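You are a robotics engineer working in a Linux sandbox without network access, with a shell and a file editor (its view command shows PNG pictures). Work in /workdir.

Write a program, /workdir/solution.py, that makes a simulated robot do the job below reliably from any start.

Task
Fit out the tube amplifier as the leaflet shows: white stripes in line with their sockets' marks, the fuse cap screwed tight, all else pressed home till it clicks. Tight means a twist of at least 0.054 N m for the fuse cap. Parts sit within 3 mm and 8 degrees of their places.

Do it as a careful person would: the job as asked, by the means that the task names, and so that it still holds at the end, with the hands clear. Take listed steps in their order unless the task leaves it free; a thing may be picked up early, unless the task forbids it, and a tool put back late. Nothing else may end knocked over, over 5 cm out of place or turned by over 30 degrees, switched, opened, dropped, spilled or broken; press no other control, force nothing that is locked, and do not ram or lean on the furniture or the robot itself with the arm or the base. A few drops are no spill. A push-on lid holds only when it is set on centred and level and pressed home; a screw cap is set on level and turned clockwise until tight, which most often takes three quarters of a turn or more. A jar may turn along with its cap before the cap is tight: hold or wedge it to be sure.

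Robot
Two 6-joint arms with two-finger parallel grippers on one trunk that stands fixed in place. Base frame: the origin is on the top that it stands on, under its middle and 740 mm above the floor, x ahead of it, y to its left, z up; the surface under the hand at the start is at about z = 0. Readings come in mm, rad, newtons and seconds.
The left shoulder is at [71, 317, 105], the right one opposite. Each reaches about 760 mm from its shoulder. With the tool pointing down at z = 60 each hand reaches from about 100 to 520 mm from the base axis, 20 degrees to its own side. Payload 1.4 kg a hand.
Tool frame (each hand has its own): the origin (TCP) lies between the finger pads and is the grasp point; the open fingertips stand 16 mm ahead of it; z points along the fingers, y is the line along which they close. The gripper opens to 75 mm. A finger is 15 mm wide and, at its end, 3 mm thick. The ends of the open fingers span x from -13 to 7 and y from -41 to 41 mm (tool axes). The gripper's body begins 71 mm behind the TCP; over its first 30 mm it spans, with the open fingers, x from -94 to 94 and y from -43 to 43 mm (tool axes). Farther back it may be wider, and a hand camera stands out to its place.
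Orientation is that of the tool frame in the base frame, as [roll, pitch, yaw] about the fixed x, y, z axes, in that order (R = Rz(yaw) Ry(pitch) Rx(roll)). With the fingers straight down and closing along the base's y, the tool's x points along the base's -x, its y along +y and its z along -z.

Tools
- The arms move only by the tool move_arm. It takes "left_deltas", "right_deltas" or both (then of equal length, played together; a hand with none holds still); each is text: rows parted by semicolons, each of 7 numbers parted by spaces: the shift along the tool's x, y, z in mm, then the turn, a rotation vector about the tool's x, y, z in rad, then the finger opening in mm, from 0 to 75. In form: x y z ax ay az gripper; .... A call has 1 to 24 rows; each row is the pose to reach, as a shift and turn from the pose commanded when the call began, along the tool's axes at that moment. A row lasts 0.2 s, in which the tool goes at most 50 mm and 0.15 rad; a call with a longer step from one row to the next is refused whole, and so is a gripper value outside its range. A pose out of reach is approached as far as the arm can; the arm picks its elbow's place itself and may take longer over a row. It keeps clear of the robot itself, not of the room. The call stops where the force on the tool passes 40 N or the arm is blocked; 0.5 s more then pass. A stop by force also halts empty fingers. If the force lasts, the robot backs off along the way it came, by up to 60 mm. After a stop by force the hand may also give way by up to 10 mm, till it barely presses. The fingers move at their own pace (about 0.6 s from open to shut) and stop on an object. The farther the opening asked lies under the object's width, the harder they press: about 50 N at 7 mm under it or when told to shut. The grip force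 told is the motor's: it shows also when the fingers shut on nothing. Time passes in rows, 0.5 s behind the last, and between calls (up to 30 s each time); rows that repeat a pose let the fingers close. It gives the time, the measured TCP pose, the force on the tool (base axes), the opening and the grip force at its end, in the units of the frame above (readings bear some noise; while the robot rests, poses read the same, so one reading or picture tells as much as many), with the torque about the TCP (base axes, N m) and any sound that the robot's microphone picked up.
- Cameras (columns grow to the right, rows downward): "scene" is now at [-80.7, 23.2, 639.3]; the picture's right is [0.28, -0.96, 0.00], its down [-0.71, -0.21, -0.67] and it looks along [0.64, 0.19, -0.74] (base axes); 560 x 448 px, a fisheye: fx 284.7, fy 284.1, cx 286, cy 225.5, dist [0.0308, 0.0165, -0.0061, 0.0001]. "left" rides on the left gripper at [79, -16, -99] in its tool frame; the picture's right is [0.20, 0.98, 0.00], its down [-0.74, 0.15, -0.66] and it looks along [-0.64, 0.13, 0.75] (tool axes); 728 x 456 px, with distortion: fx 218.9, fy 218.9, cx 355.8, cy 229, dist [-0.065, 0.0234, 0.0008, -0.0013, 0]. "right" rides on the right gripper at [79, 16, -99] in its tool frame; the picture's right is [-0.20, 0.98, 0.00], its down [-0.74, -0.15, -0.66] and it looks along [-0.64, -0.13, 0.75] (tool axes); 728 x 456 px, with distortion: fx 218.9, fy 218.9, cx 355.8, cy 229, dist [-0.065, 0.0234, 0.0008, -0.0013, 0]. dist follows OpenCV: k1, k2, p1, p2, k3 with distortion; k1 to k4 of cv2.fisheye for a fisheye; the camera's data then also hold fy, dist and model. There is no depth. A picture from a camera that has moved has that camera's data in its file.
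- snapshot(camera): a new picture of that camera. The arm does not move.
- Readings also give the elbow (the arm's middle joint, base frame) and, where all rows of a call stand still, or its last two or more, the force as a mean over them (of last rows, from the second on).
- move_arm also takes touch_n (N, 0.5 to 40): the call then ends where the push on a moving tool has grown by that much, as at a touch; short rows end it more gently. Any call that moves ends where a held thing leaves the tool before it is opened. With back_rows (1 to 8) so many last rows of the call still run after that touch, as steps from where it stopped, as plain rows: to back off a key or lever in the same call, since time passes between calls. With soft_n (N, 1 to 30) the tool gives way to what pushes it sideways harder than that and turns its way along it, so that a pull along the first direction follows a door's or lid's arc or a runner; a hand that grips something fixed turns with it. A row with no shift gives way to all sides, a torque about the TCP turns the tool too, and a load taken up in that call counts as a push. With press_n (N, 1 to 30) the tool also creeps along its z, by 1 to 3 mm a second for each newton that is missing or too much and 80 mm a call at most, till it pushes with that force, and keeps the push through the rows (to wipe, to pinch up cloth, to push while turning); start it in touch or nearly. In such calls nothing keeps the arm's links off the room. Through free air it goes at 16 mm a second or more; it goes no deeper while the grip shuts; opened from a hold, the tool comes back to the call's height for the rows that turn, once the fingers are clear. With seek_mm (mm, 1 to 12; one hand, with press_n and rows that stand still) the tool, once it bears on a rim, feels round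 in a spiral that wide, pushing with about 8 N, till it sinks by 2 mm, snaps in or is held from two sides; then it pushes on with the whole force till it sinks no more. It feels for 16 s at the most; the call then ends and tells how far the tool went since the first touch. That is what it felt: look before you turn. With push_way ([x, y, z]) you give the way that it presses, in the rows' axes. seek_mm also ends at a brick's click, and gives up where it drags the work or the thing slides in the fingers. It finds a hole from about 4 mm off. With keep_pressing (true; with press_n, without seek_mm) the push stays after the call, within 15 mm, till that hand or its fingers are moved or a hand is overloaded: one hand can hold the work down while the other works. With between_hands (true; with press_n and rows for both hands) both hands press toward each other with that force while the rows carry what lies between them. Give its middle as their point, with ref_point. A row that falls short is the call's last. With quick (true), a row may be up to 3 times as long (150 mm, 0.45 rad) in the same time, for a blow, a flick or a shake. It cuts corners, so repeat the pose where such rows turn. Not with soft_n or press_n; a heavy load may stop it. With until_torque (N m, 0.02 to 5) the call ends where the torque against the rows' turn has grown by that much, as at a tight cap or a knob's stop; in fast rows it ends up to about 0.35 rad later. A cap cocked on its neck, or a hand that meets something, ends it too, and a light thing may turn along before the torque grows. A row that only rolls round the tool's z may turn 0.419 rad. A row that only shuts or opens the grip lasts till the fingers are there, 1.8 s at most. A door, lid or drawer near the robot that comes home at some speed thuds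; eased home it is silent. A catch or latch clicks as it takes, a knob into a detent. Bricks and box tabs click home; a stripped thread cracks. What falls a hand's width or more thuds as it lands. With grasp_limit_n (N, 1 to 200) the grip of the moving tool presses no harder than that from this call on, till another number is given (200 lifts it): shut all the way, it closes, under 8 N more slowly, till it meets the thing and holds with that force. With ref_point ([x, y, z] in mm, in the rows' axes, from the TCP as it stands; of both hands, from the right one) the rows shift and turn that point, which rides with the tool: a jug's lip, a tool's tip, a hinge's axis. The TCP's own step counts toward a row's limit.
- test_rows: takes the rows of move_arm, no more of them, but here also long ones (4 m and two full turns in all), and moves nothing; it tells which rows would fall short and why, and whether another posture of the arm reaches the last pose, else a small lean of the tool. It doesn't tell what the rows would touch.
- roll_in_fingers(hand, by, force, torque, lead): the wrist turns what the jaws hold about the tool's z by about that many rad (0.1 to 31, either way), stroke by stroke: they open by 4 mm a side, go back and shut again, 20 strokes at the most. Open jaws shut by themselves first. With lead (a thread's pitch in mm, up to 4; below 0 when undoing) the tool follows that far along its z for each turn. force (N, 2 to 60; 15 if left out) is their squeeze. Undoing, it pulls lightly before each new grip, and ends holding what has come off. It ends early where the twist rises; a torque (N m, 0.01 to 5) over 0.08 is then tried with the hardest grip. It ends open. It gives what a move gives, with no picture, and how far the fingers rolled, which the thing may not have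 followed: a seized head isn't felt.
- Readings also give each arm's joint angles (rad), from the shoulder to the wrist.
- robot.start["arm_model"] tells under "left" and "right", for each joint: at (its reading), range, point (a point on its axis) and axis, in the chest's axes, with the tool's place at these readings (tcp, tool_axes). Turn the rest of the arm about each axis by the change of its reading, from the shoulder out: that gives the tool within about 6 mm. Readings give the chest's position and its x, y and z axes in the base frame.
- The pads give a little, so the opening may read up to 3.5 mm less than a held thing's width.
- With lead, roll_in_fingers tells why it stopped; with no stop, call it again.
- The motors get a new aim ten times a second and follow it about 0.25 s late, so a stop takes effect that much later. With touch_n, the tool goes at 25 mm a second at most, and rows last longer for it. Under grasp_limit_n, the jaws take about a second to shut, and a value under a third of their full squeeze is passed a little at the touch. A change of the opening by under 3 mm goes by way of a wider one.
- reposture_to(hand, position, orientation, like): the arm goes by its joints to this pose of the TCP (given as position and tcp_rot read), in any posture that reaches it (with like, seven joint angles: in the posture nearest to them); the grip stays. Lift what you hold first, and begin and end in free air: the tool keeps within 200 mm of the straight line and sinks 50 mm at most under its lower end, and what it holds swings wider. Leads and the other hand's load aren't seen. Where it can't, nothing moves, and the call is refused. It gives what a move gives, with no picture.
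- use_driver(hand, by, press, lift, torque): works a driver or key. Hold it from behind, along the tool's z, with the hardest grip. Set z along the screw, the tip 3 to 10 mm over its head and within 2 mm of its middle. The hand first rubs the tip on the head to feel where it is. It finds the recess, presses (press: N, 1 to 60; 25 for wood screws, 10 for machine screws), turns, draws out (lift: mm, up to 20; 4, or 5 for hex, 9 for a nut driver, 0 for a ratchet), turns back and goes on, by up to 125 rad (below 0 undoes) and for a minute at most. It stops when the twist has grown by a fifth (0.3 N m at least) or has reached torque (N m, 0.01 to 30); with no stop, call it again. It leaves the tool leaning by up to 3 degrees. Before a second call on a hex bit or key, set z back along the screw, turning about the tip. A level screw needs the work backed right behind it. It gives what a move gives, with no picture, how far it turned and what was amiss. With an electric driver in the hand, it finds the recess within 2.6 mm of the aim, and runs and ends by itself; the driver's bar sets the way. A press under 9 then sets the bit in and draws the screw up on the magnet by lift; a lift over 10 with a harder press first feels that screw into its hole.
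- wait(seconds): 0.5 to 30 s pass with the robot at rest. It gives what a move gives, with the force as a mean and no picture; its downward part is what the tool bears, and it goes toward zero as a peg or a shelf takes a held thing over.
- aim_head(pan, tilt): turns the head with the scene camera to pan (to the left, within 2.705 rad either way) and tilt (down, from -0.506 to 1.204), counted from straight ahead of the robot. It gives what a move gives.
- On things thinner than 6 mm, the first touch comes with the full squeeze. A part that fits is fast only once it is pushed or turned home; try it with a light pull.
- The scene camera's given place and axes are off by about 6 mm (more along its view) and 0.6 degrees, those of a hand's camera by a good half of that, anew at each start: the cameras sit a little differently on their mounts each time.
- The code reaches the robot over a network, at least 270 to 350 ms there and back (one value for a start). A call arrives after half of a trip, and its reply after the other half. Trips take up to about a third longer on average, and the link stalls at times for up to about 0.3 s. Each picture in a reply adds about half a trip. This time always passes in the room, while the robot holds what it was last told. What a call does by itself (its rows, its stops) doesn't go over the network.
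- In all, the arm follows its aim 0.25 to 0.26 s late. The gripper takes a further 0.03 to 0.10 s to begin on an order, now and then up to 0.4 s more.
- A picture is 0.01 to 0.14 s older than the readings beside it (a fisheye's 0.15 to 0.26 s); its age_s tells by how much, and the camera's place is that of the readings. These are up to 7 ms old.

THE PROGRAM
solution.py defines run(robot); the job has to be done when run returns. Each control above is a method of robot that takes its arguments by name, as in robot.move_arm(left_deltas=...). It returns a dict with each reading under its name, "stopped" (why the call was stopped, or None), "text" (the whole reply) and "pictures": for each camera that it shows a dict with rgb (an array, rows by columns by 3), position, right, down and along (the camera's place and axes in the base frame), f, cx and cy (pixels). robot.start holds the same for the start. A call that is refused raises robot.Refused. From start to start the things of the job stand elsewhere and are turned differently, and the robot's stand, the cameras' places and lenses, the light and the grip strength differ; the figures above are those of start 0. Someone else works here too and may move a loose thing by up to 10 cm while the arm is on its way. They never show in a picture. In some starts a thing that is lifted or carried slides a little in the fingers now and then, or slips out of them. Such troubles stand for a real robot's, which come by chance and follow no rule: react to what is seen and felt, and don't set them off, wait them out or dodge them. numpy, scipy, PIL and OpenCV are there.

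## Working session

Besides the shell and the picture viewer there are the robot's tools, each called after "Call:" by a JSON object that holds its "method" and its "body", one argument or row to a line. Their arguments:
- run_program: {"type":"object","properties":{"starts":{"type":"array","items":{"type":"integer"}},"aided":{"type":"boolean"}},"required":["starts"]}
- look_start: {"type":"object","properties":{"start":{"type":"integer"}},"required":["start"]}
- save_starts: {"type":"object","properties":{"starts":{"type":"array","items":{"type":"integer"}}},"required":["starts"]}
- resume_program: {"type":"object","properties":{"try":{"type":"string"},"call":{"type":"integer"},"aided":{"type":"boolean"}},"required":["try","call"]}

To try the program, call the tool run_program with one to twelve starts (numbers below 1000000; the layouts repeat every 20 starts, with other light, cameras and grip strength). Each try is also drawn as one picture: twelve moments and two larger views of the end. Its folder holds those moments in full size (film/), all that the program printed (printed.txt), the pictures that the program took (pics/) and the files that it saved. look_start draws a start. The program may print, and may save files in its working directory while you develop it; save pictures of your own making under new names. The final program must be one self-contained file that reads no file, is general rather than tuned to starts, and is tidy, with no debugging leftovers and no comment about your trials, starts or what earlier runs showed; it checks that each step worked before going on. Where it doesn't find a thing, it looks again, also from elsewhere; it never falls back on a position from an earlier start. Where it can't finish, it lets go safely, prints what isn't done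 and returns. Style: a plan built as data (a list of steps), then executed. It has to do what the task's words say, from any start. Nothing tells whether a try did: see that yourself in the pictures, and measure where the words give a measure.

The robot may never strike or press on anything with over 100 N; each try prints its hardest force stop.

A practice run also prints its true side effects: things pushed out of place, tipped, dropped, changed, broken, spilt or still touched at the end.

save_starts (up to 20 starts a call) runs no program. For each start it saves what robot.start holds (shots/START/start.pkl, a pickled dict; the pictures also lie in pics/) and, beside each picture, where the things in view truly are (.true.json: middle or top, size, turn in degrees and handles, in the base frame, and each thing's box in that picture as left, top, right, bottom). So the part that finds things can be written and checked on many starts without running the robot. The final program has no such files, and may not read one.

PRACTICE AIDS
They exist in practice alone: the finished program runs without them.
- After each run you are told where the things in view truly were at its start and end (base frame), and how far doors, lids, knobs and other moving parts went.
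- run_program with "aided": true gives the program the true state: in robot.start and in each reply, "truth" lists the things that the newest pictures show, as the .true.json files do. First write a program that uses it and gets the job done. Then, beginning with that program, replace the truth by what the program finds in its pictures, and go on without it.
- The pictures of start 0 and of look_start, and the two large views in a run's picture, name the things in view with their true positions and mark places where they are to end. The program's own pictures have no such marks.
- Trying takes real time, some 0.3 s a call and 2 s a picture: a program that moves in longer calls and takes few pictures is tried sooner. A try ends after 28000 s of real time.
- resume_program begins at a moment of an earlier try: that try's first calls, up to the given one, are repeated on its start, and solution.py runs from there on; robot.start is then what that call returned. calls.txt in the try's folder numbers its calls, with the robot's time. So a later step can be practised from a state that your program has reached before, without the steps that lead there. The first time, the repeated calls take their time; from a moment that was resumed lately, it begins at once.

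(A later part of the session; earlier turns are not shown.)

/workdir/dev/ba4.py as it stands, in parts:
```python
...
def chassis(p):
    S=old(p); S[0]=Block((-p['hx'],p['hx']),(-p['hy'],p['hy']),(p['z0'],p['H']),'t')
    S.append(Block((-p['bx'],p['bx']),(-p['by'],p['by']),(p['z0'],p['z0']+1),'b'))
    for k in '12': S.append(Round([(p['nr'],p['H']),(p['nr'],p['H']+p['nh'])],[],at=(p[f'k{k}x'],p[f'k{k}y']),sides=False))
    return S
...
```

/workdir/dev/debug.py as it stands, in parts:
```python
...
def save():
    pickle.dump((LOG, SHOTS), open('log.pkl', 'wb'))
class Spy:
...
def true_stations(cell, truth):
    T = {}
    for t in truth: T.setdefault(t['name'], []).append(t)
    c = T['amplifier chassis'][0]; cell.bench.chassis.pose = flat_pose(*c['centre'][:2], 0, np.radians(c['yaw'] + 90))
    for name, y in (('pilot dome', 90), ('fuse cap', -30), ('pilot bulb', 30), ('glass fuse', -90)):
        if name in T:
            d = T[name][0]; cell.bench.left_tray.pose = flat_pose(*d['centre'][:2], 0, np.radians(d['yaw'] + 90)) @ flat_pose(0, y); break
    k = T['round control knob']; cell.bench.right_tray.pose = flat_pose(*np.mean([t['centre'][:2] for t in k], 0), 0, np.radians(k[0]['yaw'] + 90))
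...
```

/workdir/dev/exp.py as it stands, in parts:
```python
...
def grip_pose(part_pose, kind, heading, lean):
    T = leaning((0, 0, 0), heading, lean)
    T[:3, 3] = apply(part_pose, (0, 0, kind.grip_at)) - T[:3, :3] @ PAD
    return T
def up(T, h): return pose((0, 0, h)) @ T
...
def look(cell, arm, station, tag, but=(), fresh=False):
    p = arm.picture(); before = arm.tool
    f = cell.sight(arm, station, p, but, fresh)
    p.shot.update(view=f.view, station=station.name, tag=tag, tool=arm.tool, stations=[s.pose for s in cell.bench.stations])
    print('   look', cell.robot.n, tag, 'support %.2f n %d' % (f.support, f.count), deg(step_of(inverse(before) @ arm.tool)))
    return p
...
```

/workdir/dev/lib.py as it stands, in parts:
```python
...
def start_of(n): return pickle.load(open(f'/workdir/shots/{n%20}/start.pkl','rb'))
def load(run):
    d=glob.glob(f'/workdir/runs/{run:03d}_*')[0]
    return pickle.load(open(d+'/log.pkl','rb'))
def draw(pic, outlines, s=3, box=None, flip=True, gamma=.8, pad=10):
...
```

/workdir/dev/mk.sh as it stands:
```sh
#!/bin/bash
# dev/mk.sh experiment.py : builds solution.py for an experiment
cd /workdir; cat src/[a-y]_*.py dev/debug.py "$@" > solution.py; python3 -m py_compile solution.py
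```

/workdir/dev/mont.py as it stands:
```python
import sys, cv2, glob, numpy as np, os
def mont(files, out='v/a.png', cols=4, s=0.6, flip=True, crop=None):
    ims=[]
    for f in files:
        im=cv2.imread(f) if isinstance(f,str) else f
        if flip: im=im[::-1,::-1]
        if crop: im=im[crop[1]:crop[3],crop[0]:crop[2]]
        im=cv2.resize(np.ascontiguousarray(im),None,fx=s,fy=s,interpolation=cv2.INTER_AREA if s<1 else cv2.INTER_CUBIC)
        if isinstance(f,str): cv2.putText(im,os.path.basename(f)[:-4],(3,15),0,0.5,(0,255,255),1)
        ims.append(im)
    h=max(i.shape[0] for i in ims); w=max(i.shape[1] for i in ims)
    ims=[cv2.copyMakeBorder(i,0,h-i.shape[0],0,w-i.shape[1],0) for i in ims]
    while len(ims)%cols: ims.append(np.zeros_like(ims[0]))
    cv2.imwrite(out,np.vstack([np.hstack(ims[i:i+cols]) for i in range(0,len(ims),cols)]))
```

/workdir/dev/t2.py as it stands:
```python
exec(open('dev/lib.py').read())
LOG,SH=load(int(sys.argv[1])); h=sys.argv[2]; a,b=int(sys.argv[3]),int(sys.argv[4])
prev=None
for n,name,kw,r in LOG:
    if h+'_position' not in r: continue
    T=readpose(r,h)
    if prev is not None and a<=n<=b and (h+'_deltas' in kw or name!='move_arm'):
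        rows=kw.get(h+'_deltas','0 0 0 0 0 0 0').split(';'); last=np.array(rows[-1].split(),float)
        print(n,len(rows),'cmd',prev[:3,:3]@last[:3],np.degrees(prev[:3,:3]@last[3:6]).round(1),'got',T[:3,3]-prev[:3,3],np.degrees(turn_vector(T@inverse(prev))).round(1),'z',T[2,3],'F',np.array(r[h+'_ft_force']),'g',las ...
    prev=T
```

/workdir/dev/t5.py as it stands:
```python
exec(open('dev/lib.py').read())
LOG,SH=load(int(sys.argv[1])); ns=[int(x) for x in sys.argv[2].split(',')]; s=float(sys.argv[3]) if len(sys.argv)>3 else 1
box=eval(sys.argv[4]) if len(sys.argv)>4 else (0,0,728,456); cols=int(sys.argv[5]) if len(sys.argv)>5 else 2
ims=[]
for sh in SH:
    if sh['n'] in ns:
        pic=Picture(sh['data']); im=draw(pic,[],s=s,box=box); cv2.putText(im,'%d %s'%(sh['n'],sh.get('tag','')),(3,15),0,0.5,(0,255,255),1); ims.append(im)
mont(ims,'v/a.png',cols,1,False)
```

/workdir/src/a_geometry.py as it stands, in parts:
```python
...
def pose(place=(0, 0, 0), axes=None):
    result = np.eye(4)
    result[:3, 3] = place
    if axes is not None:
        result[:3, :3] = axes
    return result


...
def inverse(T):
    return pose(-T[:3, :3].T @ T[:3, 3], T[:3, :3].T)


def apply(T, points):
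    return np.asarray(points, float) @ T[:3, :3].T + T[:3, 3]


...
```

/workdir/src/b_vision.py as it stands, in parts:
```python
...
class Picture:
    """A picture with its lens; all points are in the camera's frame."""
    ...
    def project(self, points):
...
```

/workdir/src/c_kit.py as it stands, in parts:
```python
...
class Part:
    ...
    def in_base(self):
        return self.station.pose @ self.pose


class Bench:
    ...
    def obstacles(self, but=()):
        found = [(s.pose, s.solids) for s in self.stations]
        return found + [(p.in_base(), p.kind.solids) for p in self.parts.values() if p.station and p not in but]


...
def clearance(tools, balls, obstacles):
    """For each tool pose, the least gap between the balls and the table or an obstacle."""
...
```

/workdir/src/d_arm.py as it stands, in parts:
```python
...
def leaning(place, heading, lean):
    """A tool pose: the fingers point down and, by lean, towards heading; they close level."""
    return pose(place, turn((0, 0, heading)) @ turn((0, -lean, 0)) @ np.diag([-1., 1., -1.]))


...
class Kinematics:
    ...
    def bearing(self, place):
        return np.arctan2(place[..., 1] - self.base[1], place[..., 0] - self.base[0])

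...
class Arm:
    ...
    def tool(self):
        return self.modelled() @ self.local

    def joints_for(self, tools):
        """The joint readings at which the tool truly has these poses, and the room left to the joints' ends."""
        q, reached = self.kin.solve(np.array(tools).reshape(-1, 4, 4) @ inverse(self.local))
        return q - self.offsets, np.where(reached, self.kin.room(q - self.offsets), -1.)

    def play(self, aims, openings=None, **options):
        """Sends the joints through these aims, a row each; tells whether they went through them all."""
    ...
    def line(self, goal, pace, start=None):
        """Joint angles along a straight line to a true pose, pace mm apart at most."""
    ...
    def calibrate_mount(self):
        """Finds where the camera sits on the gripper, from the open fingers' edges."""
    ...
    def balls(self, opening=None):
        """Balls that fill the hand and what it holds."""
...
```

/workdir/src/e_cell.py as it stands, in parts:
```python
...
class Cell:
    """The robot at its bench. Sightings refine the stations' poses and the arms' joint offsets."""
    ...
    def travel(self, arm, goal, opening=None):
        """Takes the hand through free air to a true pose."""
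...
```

Call:
{"method": "run_program", "body": {
  "starts": [7,2],
  "aided": true
}}

```text
start 7: the program crashed; ended at 228 s after 135 calls; force stops 0; side effects: none; picture: runs/011_start7/film.png
truly, at the start (base frame, mm): amplifier chassis middle [331.0, 179.0, 54.0], turned -86.0 degrees; glass fuse middle [250.0, 583.0, 24.0], turned -89.0 degrees; fuse cap middle [251.0, 523.0, 20.0], turned -89.0 degrees; pilot dome middle [252.0, 403.0, 27.0], turned -89.0 degrees; round control knob middle [253.0, -204.0, 18.0], turned -94.0 degrees; round control knob middle [248.0, -284.0, 18.0], turned -94.0 degrees; small tube middle [320.0, 564.0, 38.0], turned -89.0 degrees; small tube middle [321.0, 494.0, 38.0], turned -89.0 degrees; small tube middle [322.0, 424.0, 38.0], turned -89.0 degrees; tube shield middle [390.0, 564.0, 38.0], turned -89.0 degrees; tube shield middle [391.0, 494.0, 38.0], turned -89.0 degrees; tube shield middle [392.0, 424.0, 38.0], turned -89.0 degrees; rectifier tube middle [341.0, -165.0, 54.0], turned -59.0 degrees; can capacitor middle [337.0, -225.0, 54.0], turned -144.0 degrees; output tube middle [333.0, -280.0, 64.0], turned -119.0 degrees; output tube middle [329.0, -334.0, 64.0], turned -34.0 degrees
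truly, at the end (base frame, mm): amplifier chassis middle [331.0, 179.0, 54.0], turned -86.0 degrees; fuse cap middle [264.0, 285.0, 72.0], turned 163.0 degrees; pilot dome middle [252.0, 403.0, 27.0], turned -89.0 degrees; round control knob middle [253.0, -204.0, 18.0], turned -94.0 degrees; round control knob middle [248.0, -284.0, 18.0], turned -94.0 degrees; small tube middle [320.0, 564.0, 38.0], turned -89.0 degrees; small tube middle [321.0, 494.0, 38.0], turned -89.0 degrees; small tube middle [322.0, 424.0, 38.0], turned -89.0 degrees; tube shield middle [390.0, 564.0, 38.0], turned -89.0 degrees; tube shield middle [391.0, 494.0, 38.0], turned -89.0 degrees; tube shield middle [392.0, 424.0, 38.0], turned -89.0 degrees; rectifier tube middle [341.0, -165.0, 54.0], turned -59.0 degrees; can capacitor middle [337.0, -225.0, 54.0], turned -144.0 degrees; output tube middle [333.0, -280.0, 64.0], turned -119.0 degrees; output tube middle [329.0, -334.0, 64.0], turned -34.0 degrees; amplifier parts board middle [335.0, -250.0, 11.0], turned -94.0 degrees
86.0], 0)] off [-0.49  0.01 -0.8 ]
   look 89 back support 0.68 n 568 [ 0.45 -1.62  1.17 -0.04 -1.03  0.78]
   settle 1 [ 0.24 -0.33  0.8 ]
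STROKE 6 grip 9.6 22.4
   look 97 turned support 0.74 n 342 [-0.18  1.99 -1.33  0.15  0.97 -0.78]
  Tz/lag/Fz 0.06/-9/-0.1 0.06/-11/1.6 0.07/-10/0.0 0.03/-11/-1.0 0.09/-17/1.1 [(99.0, [61.0, 85.0], 0)] off [-0.22 -0.69 -0.22]
   look 101 back support 0.68 n 558 [ 0.29 -2.14  1.3  -0.08 -0.9   0.78]
   settle 1 [ 0.62 -0.75  0.16]
STROKE 12 grip 9.1 22.1
   look 110 turned support 0.72 n 332 [-0.5   1.84 -1.3   0.1   0.92 -0.82]
  Tz/lag/Fz 0.08/-4/0.3 0.06/-9/1.5 0.04/-13/0.5 0.08/-10/1.4 0.07/-6/2.9 [(-39.0, [61.0, 85.0], 0)] off [-0.36 -0.39  0.16]
   look 114 back support 0.69 n 561 [ 0.52 -1.7   1.3  -0.21 -1.03  0.73]
   settle 1 [-0.47 -0.4   0.02]
STROKE 25 grip 20.7 22.0
   look 123 turned support 0.73 n 336 [-0.32  1.91 -1.1   0.16  1.06 -0.74]
  Tz/lag/Fz 0.07/-9/0.8 0.05/-11/-0.4 0.03/-10/0.5 0.06/-5/-1.1 0.06/-9/-1.7 [(-175.0, [60.0, 84.0], 0)] off [-0.2  -0.68 -0.18]
   look 127 back support 0.68 n 555 [ 0.99 -2.16  1.03 -0.11 -1.01  0.66]
   settle 1 [1.12 0.2  0.05]
STROKE 200 grip 54.4 21.3
   [134 move_arm] stopped in row 4 (left hand): the held thing left the tool; the commanded pose is now the measured one | stopped in row 4 (left hand): the held thing left the tool; the commanded pose is now the measured one









































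Traceback (most recent call last):
  File "solution.py", line 1014, in run
    L.play(list(Q[i:i + 4])); out.append('%.2f/%.0f/%.1f' % (L.reply['left_torque'][2], 1000 * (L.aim - L.joints)[5], L.force[2]))
    ~~~~~~^^^^^^^^^^^^^^^^^^
  File "solution.py", line 685, in play
    self.note(self.robot.move_arm(**{self.name + '_deltas': text}, **options))
              ~~~~~~~~~~~~~~~~~~~^^^^^^^^^^^^^^^^^^^^^^^^^^^^^^^^^^^^^^^^^^^^
  File "solution.py", line 868, in call
    t0 = time.time(); r = f(**kw); s.n += 1; r['wall'] = (t0, time.time(), time.process_time())
                          ~^^^^^^
Refused: row 1 steps farther than a row can; nothing moved

start 2: the program ran to its end; ended at 246 s after 134 calls; force stops 0; side effects: none; picture: runs/011_start2/film.png
truly, at the start (base frame, mm): amplifier chassis middle [315.0, 152.0, 54.0], turned -80.0 degrees; glass fuse middle [201.0, 570.0, 24.0], turned -89.0 degrees; pilot bulb middle [203.0, 450.0, 22.0], turned -89.0 degrees; fuse cap middle [202.0, 510.0, 20.0], turned -89.0 degrees; pilot dome middle [204.0, 390.0, 27.0], turned -89.0 degrees; round control knob middle [211.0, -193.0, 18.0], turned -89.0 degrees; round control knob middle [212.0, -273.0, 18.0], turned -89.0 degrees; small tube middle [272.0, 551.0, 38.0], turned -89.0 degrees; small tube middle [273.0, 481.0, 38.0], turned -89.0 degrees; small tube middle [274.0, 411.0, 38.0], turned -89.0 degrees; tube shield middle [342.0, 552.0, 38.0], turned -89.0 degrees; tube shield middle [343.0, 482.0, 38.0], turned -89.0 degrees; tube shield middle [344.0, 412.0, 38.0], turned -89.0 degrees; rectifier tube middle [295.0, -147.0, 54.0], turned -54.0 degrees; can capacitor middle [296.0, -207.0, 54.0], turned -139.0 degrees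; output tube middle [297.0, -262.0, 64.0], turned -114.0 degrees
truly, at the end (base frame, mm): amplifier chassis middle [315.0, 152.0, 54.0], turned -80.0 degrees; glass fuse middle [236.0, 249.0, 62.0], turned 179.0 degrees; fuse cap middle [219.0, 538.0, 20.0], turned -88.0 degrees; pilot dome middle [204.0, 390.0, 27.0], turned -89.0 degrees; round control knob middle [211.0, -193.0, 18.0], turned -89.0 degrees; round control knob middle [212.0, -273.0, 18.0], turned -89.0 degrees; small tube middle [272.0, 551.0, 38.0], turned -89.0 degrees; small tube middle [273.0, 481.0, 38.0], turned -89.0 degrees; small tube middle [274.0, 411.0, 38.0], turned -89.0 degrees; tube shield middle [342.0, 552.0, 38.0], turned -89.0 degrees; tube shield middle [343.0, 482.0, 38.0], turned -89.0 degrees; tube shield middle [344.0, 412.0, 38.0], turned -89.0 degrees; rectifier tube middle [295.0, -147.0, 54.0], turned -54.0 degrees; can capacitor middle [296.0, -207.0, 54.0], turned -139.0 degrees; output tube middle [297.0, -262.0, 64.0], turned -114.0 degrees; output tube middle [297.0, -317.0, 64.0], turned -29.0 degrees
foot [  0.53  -0.94  11.61  -0.73   0.81 -16.78] F [ 0.57  1.08 13.95] lag [  3.  27.  39. -48.   4.   1.] tau [-0.24 -2.25 -3.38  0.13 -0.29  0.02]
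   look 47 on support 0.73 n 781 [-0.05  0.46 -0.56  0.1   0.11 -0.07]
STROKE 6 grip 33.4 0.1
   look 54 turned support 0.71 n 558 [-1.08 -0.15  0.03  0.02  1.14 -0.35]
  Tz/lag/Fz 0.07/-2/2.3 0.04/-6/1.4 0.01/-6/0.3 0.08/-6/2.5 0.09/-6/1.2 [] off [ 1.54 -1.33  0.46]
   look 58 back support 0.72 n 682 [ 0.92 -0.28  0.66 -0.06 -1.1   0.46]
   settle 1 [ 1.44 -0.13  0.76]
STROKE 6 grip 28.1 0.3
   look 67 turned support 0.71 n 553 [-0.59  0.26 -0.54  0.08  1.09 -0.51]
  Tz/lag/Fz 0.06/-7/-0.1 -0.03/-6/-1.3 0.09/-8/1.4 0.05/-5/1.3 0.05/-12/1.7 [] off [ 3.59 -1.68  0.23]
   look 71 back support 0.73 n 682 [ 0.66 -0.15  0.37 -0.15 -1.16  0.55]
   settle 1 [ 0.96 -0.43  1.  ]
   [74 move_arm] stopped in row 3 (left hand): the held thing left the tool; the commanded pose is now the measured one | stopped in row 3 (left hand): the held thing left the tool; the commanded pose is now the measured one
STROKE 6 grip 28.6 0.1
   look 80 turned support 0.71 n 547 [-0.86  0.5  -0.26  0.03  1.04 -0.61]
  Tz/lag/Fz 0.09/-4/2.6 0.02/-7/0.6 0.05/-5/0.1 0.06/0/1.0 0.04/-5/1.6 [] off [ 2.85 -0.65  0.34]
   look 84 back support 0.72 n 688 [ 0.95 -0.63  0.27  0.02 -1.03  0.55]
   settle 1 [0.72 0.22 0.69]
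STROKE 6 grip 27.8 0.2
   look 93 turned support 0.72 n 551 [-1.29  0.25 -0.52 -0.04  1.2  -0.34]
  Tz/lag/Fz 0.04/-3/0.0 0.08/-6/-0.2 0.04/-1/2.5 0.02/-2/1.8 0.03/-2/-0.1 [] off [ 2.89 -0.63  0.29]
   look 97 back support 0.73 n 685 [ 1.12 -0.05  0.55  0.03 -1.21  0.34]
   settle 1 [ 0.48 -0.61  0.5 ]
STROKE 12 grip 9.9 0.0
   look 106 turned support 0.71 n 563 [-0.68  0.41 -0.4   0.04  1.07 -0.51]
  Tz/lag/Fz 0.05/2/-0.5 0.07/-9/0.8 0.04/-1/2.1 0.10/-3/2.4 0.07/-7/0.4 [] off [ 1.79 -1.84  0.38]
   look 110 back support 0.73 n 680 [ 0.77 -0.64  0.5  -0.03 -0.95  0.57]
   settle 1 [ 1.83 -0.2   0.18]
STROKE 25 grip 0.0 0.0
   look 119 turned support 0.71 n 546 [-0.78  0.83 -0.56  0.01  0.94 -0.49]
  Tz/lag/Fz 0.04/-3/1.0 0.08/-7/-1.3 0.07/-0/0.4 0.04/-4/1.4 0.06/-8/1.4 [] off [3.39 0.27 0.43]
   look 123 back support 0.73 n 689 [ 0.45 -0.85  0.61 -0.12 -0.97  0.52]
   settle 1 [ 0.92 -0.35  0.23]
STROKE 200 grip 38.6 0.0
   look 132 turned support 0.70 n 531 [-0.64  0.6  -0.61  0.12  0.98 -0.61]
  Tz/lag/Fz 0.08/-7/1.6 0.09/-2/-0.4 0.08/-1/0.5 0.04/-8/2.3 0.00/-6/2.3 [] off [4.07 0.55 0.33]
```

```bash
cd /workdir; grep -h -E "STROKE|Tz|heard|Error|Trouble|width" runs/011*/printed.txt | cut -c1-200
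```

```text
   width 4.8 50.0 [0.26 1.07 0.58]
   width 4.8 [-0.18  0.08 -1.36]
   width 0.1 32.4 [0.06 0.   0.23]
   width 0.1 [ 0.13 -0.11 -1.27]
STROKE 6 grip 33.4 0.1
  Tz/lag/Fz 0.07/-2/2.3 0.04/-6/1.4 0.01/-6/0.3 0.08/-6/2.5 0.09/-6/1.2 [] off [ 1.54 -1.33  0.46]
STROKE 6 grip 28.1 0.3
  Tz/lag/Fz 0.06/-7/-0.1 -0.03/-6/-1.3 0.09/-8/1.4 0.05/-5/1.3 0.05/-12/1.7 [] off [ 3.59 -1.68  0.23]
STROKE 6 grip 28.6 0.1
  Tz/lag/Fz 0.09/-4/2.6 0.02/-7/0.6 0.05/-5/0.1 0.06/0/1.0 0.04/-5/1.6 [] off [ 2.85 -0.65  0.34]
STROKE 6 grip 27.8 0.2
  Tz/lag/Fz 0.04/-3/0.0 0.08/-6/-0.2 0.04/-1/2.5 0.02/-2/1.8 0.03/-2/-0.1 [] off [ 2.89 -0.63  0.29]
STROKE 12 grip 9.9 0.0
  Tz/lag/Fz 0.05/2/-0.5 0.07/-9/0.8 0.04/-1/2.1 0.10/-3/2.4 0.07/-7/0.4 [] off [ 1.79 -1.84  0.38]
STROKE 25 grip 0.0 0.0
  Tz/lag/Fz 0.04/-3/1.0 0.08/-7/-1.3 0.07/-0/0.4 0.04/-4/1.4 0.06/-8/1.4 [] off [3.39 0.27 0.43]
STROKE 200 grip 38.6 0.0
  Tz/lag/Fz 0.08/-7/1.6 0.09/-2/-0.4 0.08/-1/0.5 0.04/-8/2.3 0.00/-6/2.3 [] off [4.07 0.55 0.33]
   width 4.9 53.7 [-0.65 -1.1  -0.02]
   width 4.9 [ 0.07  0.02 -1.41]
   width 22.1 16.1 [-0.22 -0.01  0.12]
   width 22.1 [ 1.23  0.88 -0.6 ]
STROKE 6 grip 7.2 22.5
  Tz/lag/Fz 0.06/-3/-1.4 -0.02/-4/1.3 0.09/-8/0.5 0.09/-9/0.8 0.02/-4/0.0 [(148.0, [64.0, 89.0], 1)] off [-0.15  0.08 -0.55]
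STROKE 6 grip 4.3 22.8
  Tz/lag/Fz 0.07/-5/0.4 0.05/-10/0.7 0.07/-7/1.1 0.03/-6/2.1 0.05/-6/2.8 [(12.0, [62.0, 86.0], 0)] off [-0.04 -1.2   0.71]
STROKE 6 grip 6.3 22.6
  Tz/lag/Fz 0.09/-9/-0.5 0.05/-10/-0.6 0.05/-9/0.3 0.05/-10/0.3 0.09/-6/-1.1 [(-125.0, [62.0, 86.0], 0)] off [-0.49  0.01 -0.8 ]
STROKE 6 grip 9.6 22.4
  Tz/lag/Fz 0.06/-9/-0.1 0.06/-11/1.6 0.07/-10/0.0 0.03/-11/-1.0 0.09/-17/1.1 [(99.0, [61.0, 85.0], 0)] off [-0.22 -0.69 -0.22]
STROKE 12 grip 9.1 22.1
  Tz/lag/Fz 0.08/-4/0.3 0.06/-9/1.5 0.04/-13/0.5 0.08/-10/1.4 0.07/-6/2.9 [(-39.0, [61.0, 85.0], 0)] off [-0.36 -0.39  0.16]
STROKE 25 grip 20.7 22.0
  Tz/lag/Fz 0.07/-9/0.8 0.05/-11/-0.4 0.03/-10/0.5 0.06/-5/-1.1 0.06/-9/-1.7 [(-175.0, [60.0, 84.0], 0)] off [-0.2  -0.68 -0.18]
STROKE 200 grip 54.4 21.3
```

```bash
cd /workdir; python3 - <<'EOF'
exec(open('dev/lib.py').read())
LOG,SH=pickle.load(open('runs/011_start7/log.pkl','rb'))
for n,name,kw,r in LOG[116:]:
    if 'left_position' in r: print(n,r['time'],r['left_position'],r['left_tcp_rot'],r['left_ft_force'],r['left_torque'],r['left_grip_width'],r['left_grip_force'],r['stopped'])
EOF
grep -E "sink|foot" runs/011_start7/printed.txt | cut -c1-150 | tail -5; grep -E "cap" runs/011_start2/printed.txt | head -12 | cut -c1-150
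```

```text
117 198.3 [264.5, 286.5, 83.8] [-3.128, 0.038, -2.016] [-0.4, -0.2, 0.2] [0.07, 0.07, -0.02] 22.0 20.7 None
118 200.1 [264.0, 285.6, 83.4] [-3.138, 0.039, -2.496] [0.2, -1.4, 0.8] [0.19, 0.2, 0.07] 22.0 20.6 None
119 201.7 [263.6, 285.0, 83.6] [3.131, 0.035, -2.974] [-0.9, -0.7, -0.4] [0.22, -0.03, 0.05] 22.1 20.7 None
120 203.4 [263.7, 284.5, 84.0] [3.119, 0.019, 2.827] [-0.6, 0.2, 0.5] [0.0, -0.11, 0.03] 22.0 21.0 None
121 205.0 [263.7, 284.8, 84.9] [3.119, 0.003, 2.346] [-0.2, -0.7, -1.1] [0.17, -0.17, 0.06] 22.0 20.1 None
122 206.6 [264.0, 284.3, 85.6] [3.113, -0.007, 1.867] [1.7, -0.5, -1.7] [-0.03, 0.06, 0.06] 22.0 21.1 None
124 208.7 [264.4, 284.4, 85.8] [3.112, -0.01, 1.859] [1.3, -0.7, -0.1] [0.02, 0.03, 0.02] 32.1 0.1 None
125 214.3 [267.7, 286.9, 82.6] [-3.138, 0.07, -2.045] [-0.3, 0.1, 0.0] [-0.03, -0.03, -0.06] 32.1 0.0 None
126 215.6 [267.8, 286.8, 82.5] [-3.138, 0.07, -2.047] [0.6, 0.5, -0.2] [-0.01, -0.02, -0.01] 32.1 0.1 None
128 217.5 [263.8, 288.2, 84.3] [-3.128, 0.049, -2.019] [0.4, 0.2, -0.1] [0.06, 0.0, 0.01] 32.1 0.1 None
129 218.9 [263.2, 286.9, 84.2] [-3.131, 0.047, -2.021] [-0.4, 0.1, -0.1] [0.04, -0.01, -0.03] 32.1 0.1 None
130 221.1 [264.2, 285.9, 83.7] [-3.128, 0.045, -2.021] [-0.5, -0.3, -0.4] [-0.01, -0.02, 0.03] 21.3 54.4 None
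131 222.7 [264.2, 286.1, 83.5] [3.138, 0.034, -2.489] [-1.2, -1.9, -0.4] [0.21, -0.09, 0.16] 21.3 53.9 None
132 224.3 [266.1, 285.2, 84.0] [3.121, 0.039, -2.923] [-0.4, 0.5, -0.1] [0.03, 0.15, 0.52] 21.8 53.9 None
133 225.9 [270.2, 282.4, 84.6] [3.112, 0.042, 2.862] [2.3, -2.3, 1.1] [0.19, -0.01, 0.37] 21.6 54.3 None
134 227.8 [279.5, 270.7, 85.4] [3.105, 0.082, 2.355] [2.7, 0.5, 1.0] [-0.03, -0.04, -0.09] 0.0 40.6 stopped in row 4 (left hand): the held thing left the tool; the commanded pose is now the measured one
   foot [  0.17  -0.12  21.94   0.24  -0.06 -62.7 ]
   sink 24 foot [  0.    -0.17   2.11  -0.15   0.08 -62.53] F [ 1.17 -0.02  4.2 ] lag [  0.  11.   6. -12.  -6.   2.] tau [-0.01 -0.8  -1.22 -0.13  0.
   foot [ 0.94  1.45 19.04 -0.02  0.06 10.34]
   sink 16 foot [ 2.68  1.11  4.98 -0.42  0.16 10.45] F [0.62 0.38 0.38] lag [-1.  4.  2. -2.  1. -1.] tau [-0.04 -0.08 -0.27 -0.15  0.01 -0.03]
   sink 20 foot [ 2.98  1.38  4.16 -0.67  0.17 10.55] F [1.27 0.4  5.67] lag [  1.  10.  11. -11.   1.  -1.] tau [-0.09 -1.03 -1.65 -0.19 -0.04  0.03]
fuse cap score 16.6 lean, headings [  0.  60. -20.] gap, room [ 6.    0.43 11.12  0.2 ]
   look 29 fuse cap hover support 0.65 n 847 [ 0.26 -0.1   0.19  0.58  0.22 -0.14]
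   look 32 fuse cap near support 0.61 n 752 [ 0.03 -0.36 -0.01  0.15  0.02 -0.08]
   look 35 fuse cap shut support 0.70 n 712 [-0.09 -0.52 -0.06 -0.04  0.04  0.04]
   look 37 fuse cap lifted support 0.70 n 807 [-0.15  0.47  0.24 -0.1  -0.18  0.02]
   look 39 fuse cap over support 0.74 n 873 [-0.53  0.51 -0.92 -0.2  -0.88  0.09]
   look 42 fuse cap near support 0.73 n 830 [ 0.64 -0.33 -0.28 -0.18 -0.01  0.27]
   look 44 fuse cap ready support 0.73 n 815 [ 0.02 -0.18  0.01 -0.03  0.02 -0.03]
```

```bash
cd /workdir; sed -i 's/def load(run):/def load(run, start=""):/; s/{run:03d}_\*/{run:03d}_*{start}/' dev/lib.py; sed -i 's/LOG,SH=load(int(sys.argv\[1\]))/LOG,SH=load(*[int(x) for x in sys.argv[1].split(":")])/' dev/t5.py dev/t2.py; python3 - <<'EOF'
exec(open('/workdir/dev/lib.py').read())
for st in (7,2):
    LOG,SH=load(11,st); print([(s['n'],s.get('tag')) for s in SH][:22])
EOF
```

```text
[(2, None), (4, 'fuse hover'), (8, 'fuse near'), (11, 'fuse shut'), (13, 'fuse lifted'), (15, 'fuse over'), (18, 'fuse near'), (23, 'fuse ready'), (28, 'fuse left'), (30, 'fuse cap hover'), (34, 'fuse cap near'), (37, 'fuse cap shut'), (39, 'fuse cap lifted'), (41, 'fuse cap over'), (44, 'fuse cap near'), (49, 'fuse cap ready'), (52, 'on'), (59, 'turned'), (63, 'back'), (72, 'turned'), (76, 'back'), (85, 'turned')]
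[(2, None), (4, 'fuse hover'), (8, 'fuse near'), (13, 'fuse shut'), (15, 'fuse lifted'), (17, 'fuse over'), (20, 'fuse near'), (22, 'fuse ready'), (27, 'fuse left'), (29, 'fuse cap hover'), (32, 'fuse cap near'), (35, 'fuse cap shut'), (37, 'fuse cap lifted'), (39, 'fuse cap over'), (42, 'fuse cap near'), (44, 'fuse cap ready'), (47, 'on'), (54, 'turned'), (58, 'back'), (67, 'turned'), (71, 'back'), (80, 'turned')]
```

```bash
cd /workdir; python3 - <<'EOF'
exec(open('/workdir/dev/lib.py').read())
ims=[]
for run,st,tags in ((6,7,['bulb hover','bulb ready','fuse hover','fuse ready','dome hover','dome ready','small tube 1 hover','small tube 1 ready','shield 1 ready']),(11,7,['fuse cap hover','fuse cap ready']),(7,7,['knob 1 ready'])):
    LOG,SH=load(run,st)
    for t in tags:
        sh=[s for s in SH if s.get('tag')==t][0]; pic=Picture(sh['data'])
        c=pic.project(apply(inverse(sh['mount']),np.array([0,0,45. if 'hover' in t else 20]))).astype(int)
        im=draw(pic,[],s=4,box=(c[0]-42,c[1]-52,c[0]+42,c[1]+52)); cv2.putText(im,t,(3,15),0,0.5,(0,255,255),1); ims.append(im)
mont(ims,'v/a.png',4,1,False)
EOF
```

```text
(no output)
```

View /workdir/v/a.png

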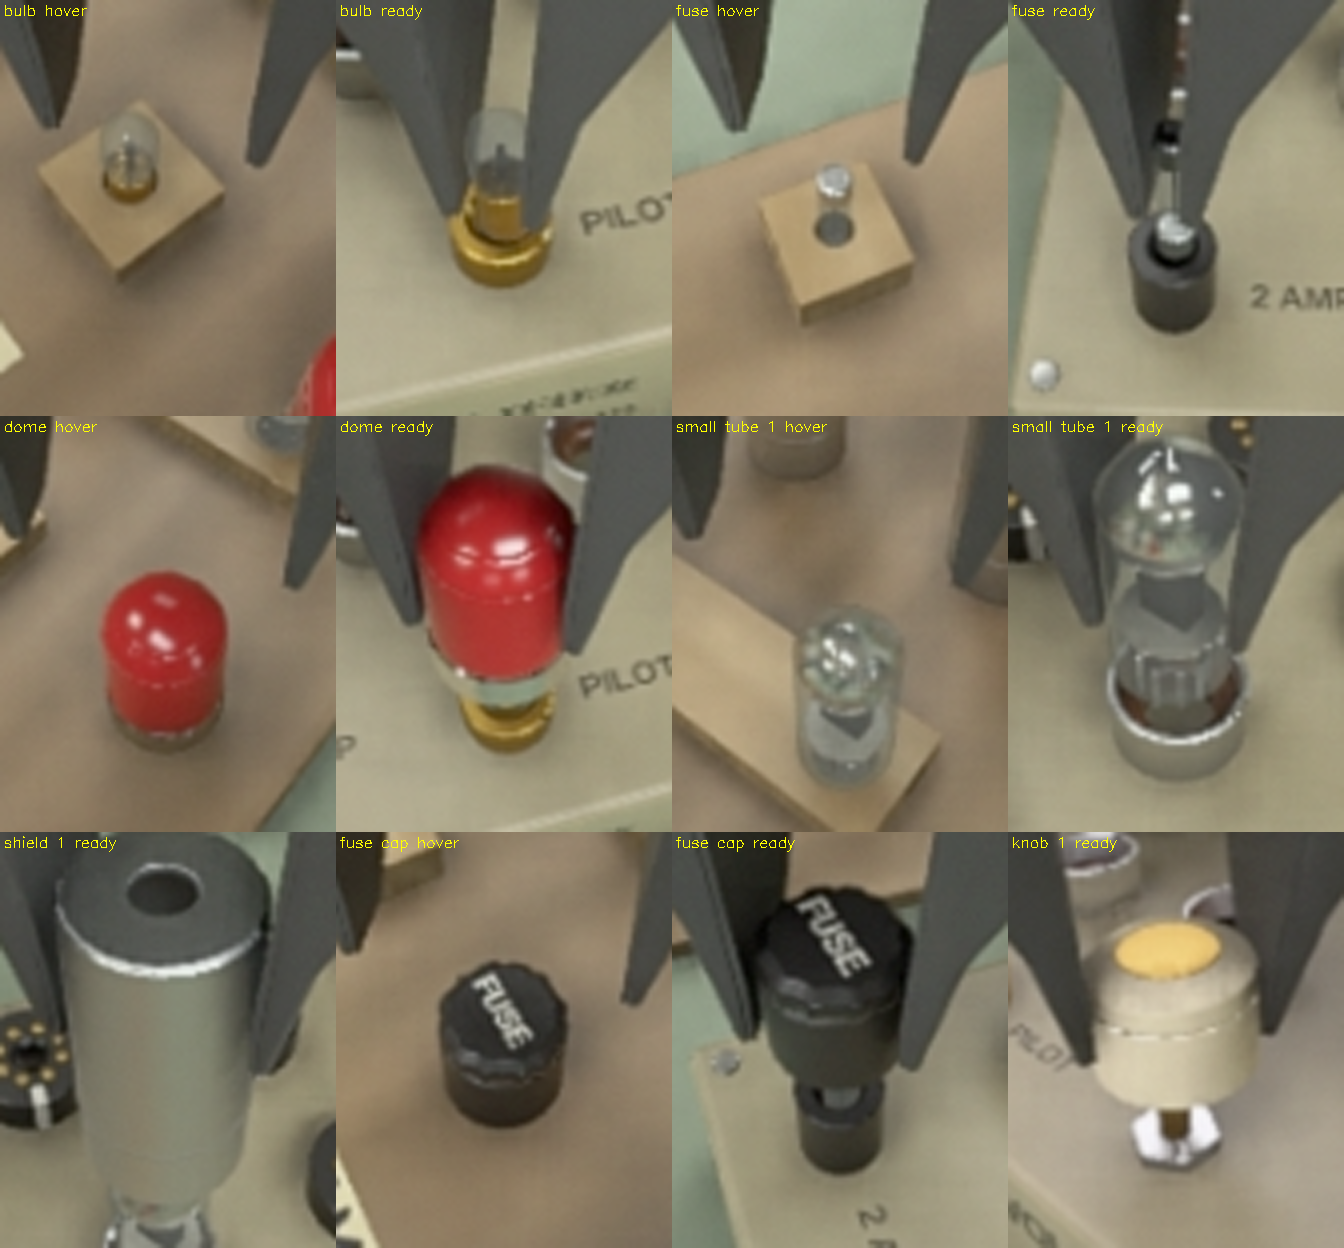

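```bash
cd /workdir; cat > dev/e8.py <<'EOF'
SHAKE = np.outer([1, -.8, .6, -.4, .22, -.1, 0, 0], [.008, -.006, .016, -.014, .012, .012])
def run(robot):
    try:
        robot = Spy(robot); cell = Cell(robot); true_stations(cell, robot.start['truth']); B = cell.bench; L = cell.left; R = cell.right
        rng = np.random.default_rng(int(abs(L.read[1, 3]) * 10))
        for arm, p in ((L, (190, 340, 130)), (R, (200, -100, 150))):
            cell.travel(arm, leaning(p, arm.kin.bearing(np.array(p)), .15), 75)
            print('mount', arm.calibrate_mount(), arm.mount[:3, 3])
        for arm, names, leans in ((L, ['bulb', 'fuse', 'dome', 'fuse cap', 'small tube 1', 'shield 1', 'small tube 2', 'shield 2', 'small tube 3', 'shield 3'], (0, 35)),
                                  (R, ['knob 1', 'knob 2', 'rectifier', 'capacitor', 'output tube 1', 'output tube 2', 'rectifier', 'capacitor', 'output tube 1', 'output tube 2', 'knob 1'], (15, 58))):
            for k, name in enumerate(names + names[2:6]):
                part = B.parts[name]; on = k >= len(names); at = B.chassis.pose @ part.seat if on else part.in_base(); st = B.chassis if on else part.station
                for _ in range(200):
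                    h = arm.kin.bearing(at[:3, 3]) + rng.uniform(-1, 1)
                    G = up(grip_pose(at, part.kind, h, np.radians(rng.uniform(*leans))), (5 if on else part.kind.height - part.kind.grip_at + 22))
                    if arm.joints_for([G, up(G, 25)])[1].min() > .1 and clearance(G[None], arm.balls(60), B.obstacles())[0] > 10: break
                else: continue
                try: cell.travel(arm, G, 60)
                except Trouble as e: print(e); continue
                look(cell, arm, st, name, fresh=True)
                if on:
                    G = arm.tool; arm.play(list(arm.aim + SHAKE)); bias = arm.aim - arm.joints
                    for j in range(3):
                        goal = pose(np.r_[rng.normal(0, 1.5, 2), 0]) @ G; q = arm.joints_for(goal)[0][0] + bias
                        arm.play(list(q + SHAKE)); e1 = arm.tool[:3, 3] - goal[:3, 3]; T = arm.tool
                        q = [x + bias for x in arm.line(up(goal, -6), 2., goal)]; arm.play(q + q[-1:] * 2)
                        print('  SHAKE', arm.name, 'miss', e1, 'then down', arm.tool[:3, 3] - T[:3, 3], 'bias', (1000 * bias).round())
            cell.travel(arm, leaning((170, 420, 130), 1., .15) if arm is L else leaning((190, -250, 160), .3, .2))
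    finally:
        save()
        print('\n' * 2000)
EOF
dev/mk.sh dev/exp.py dev/e8.py
```

```text
(no output)
```

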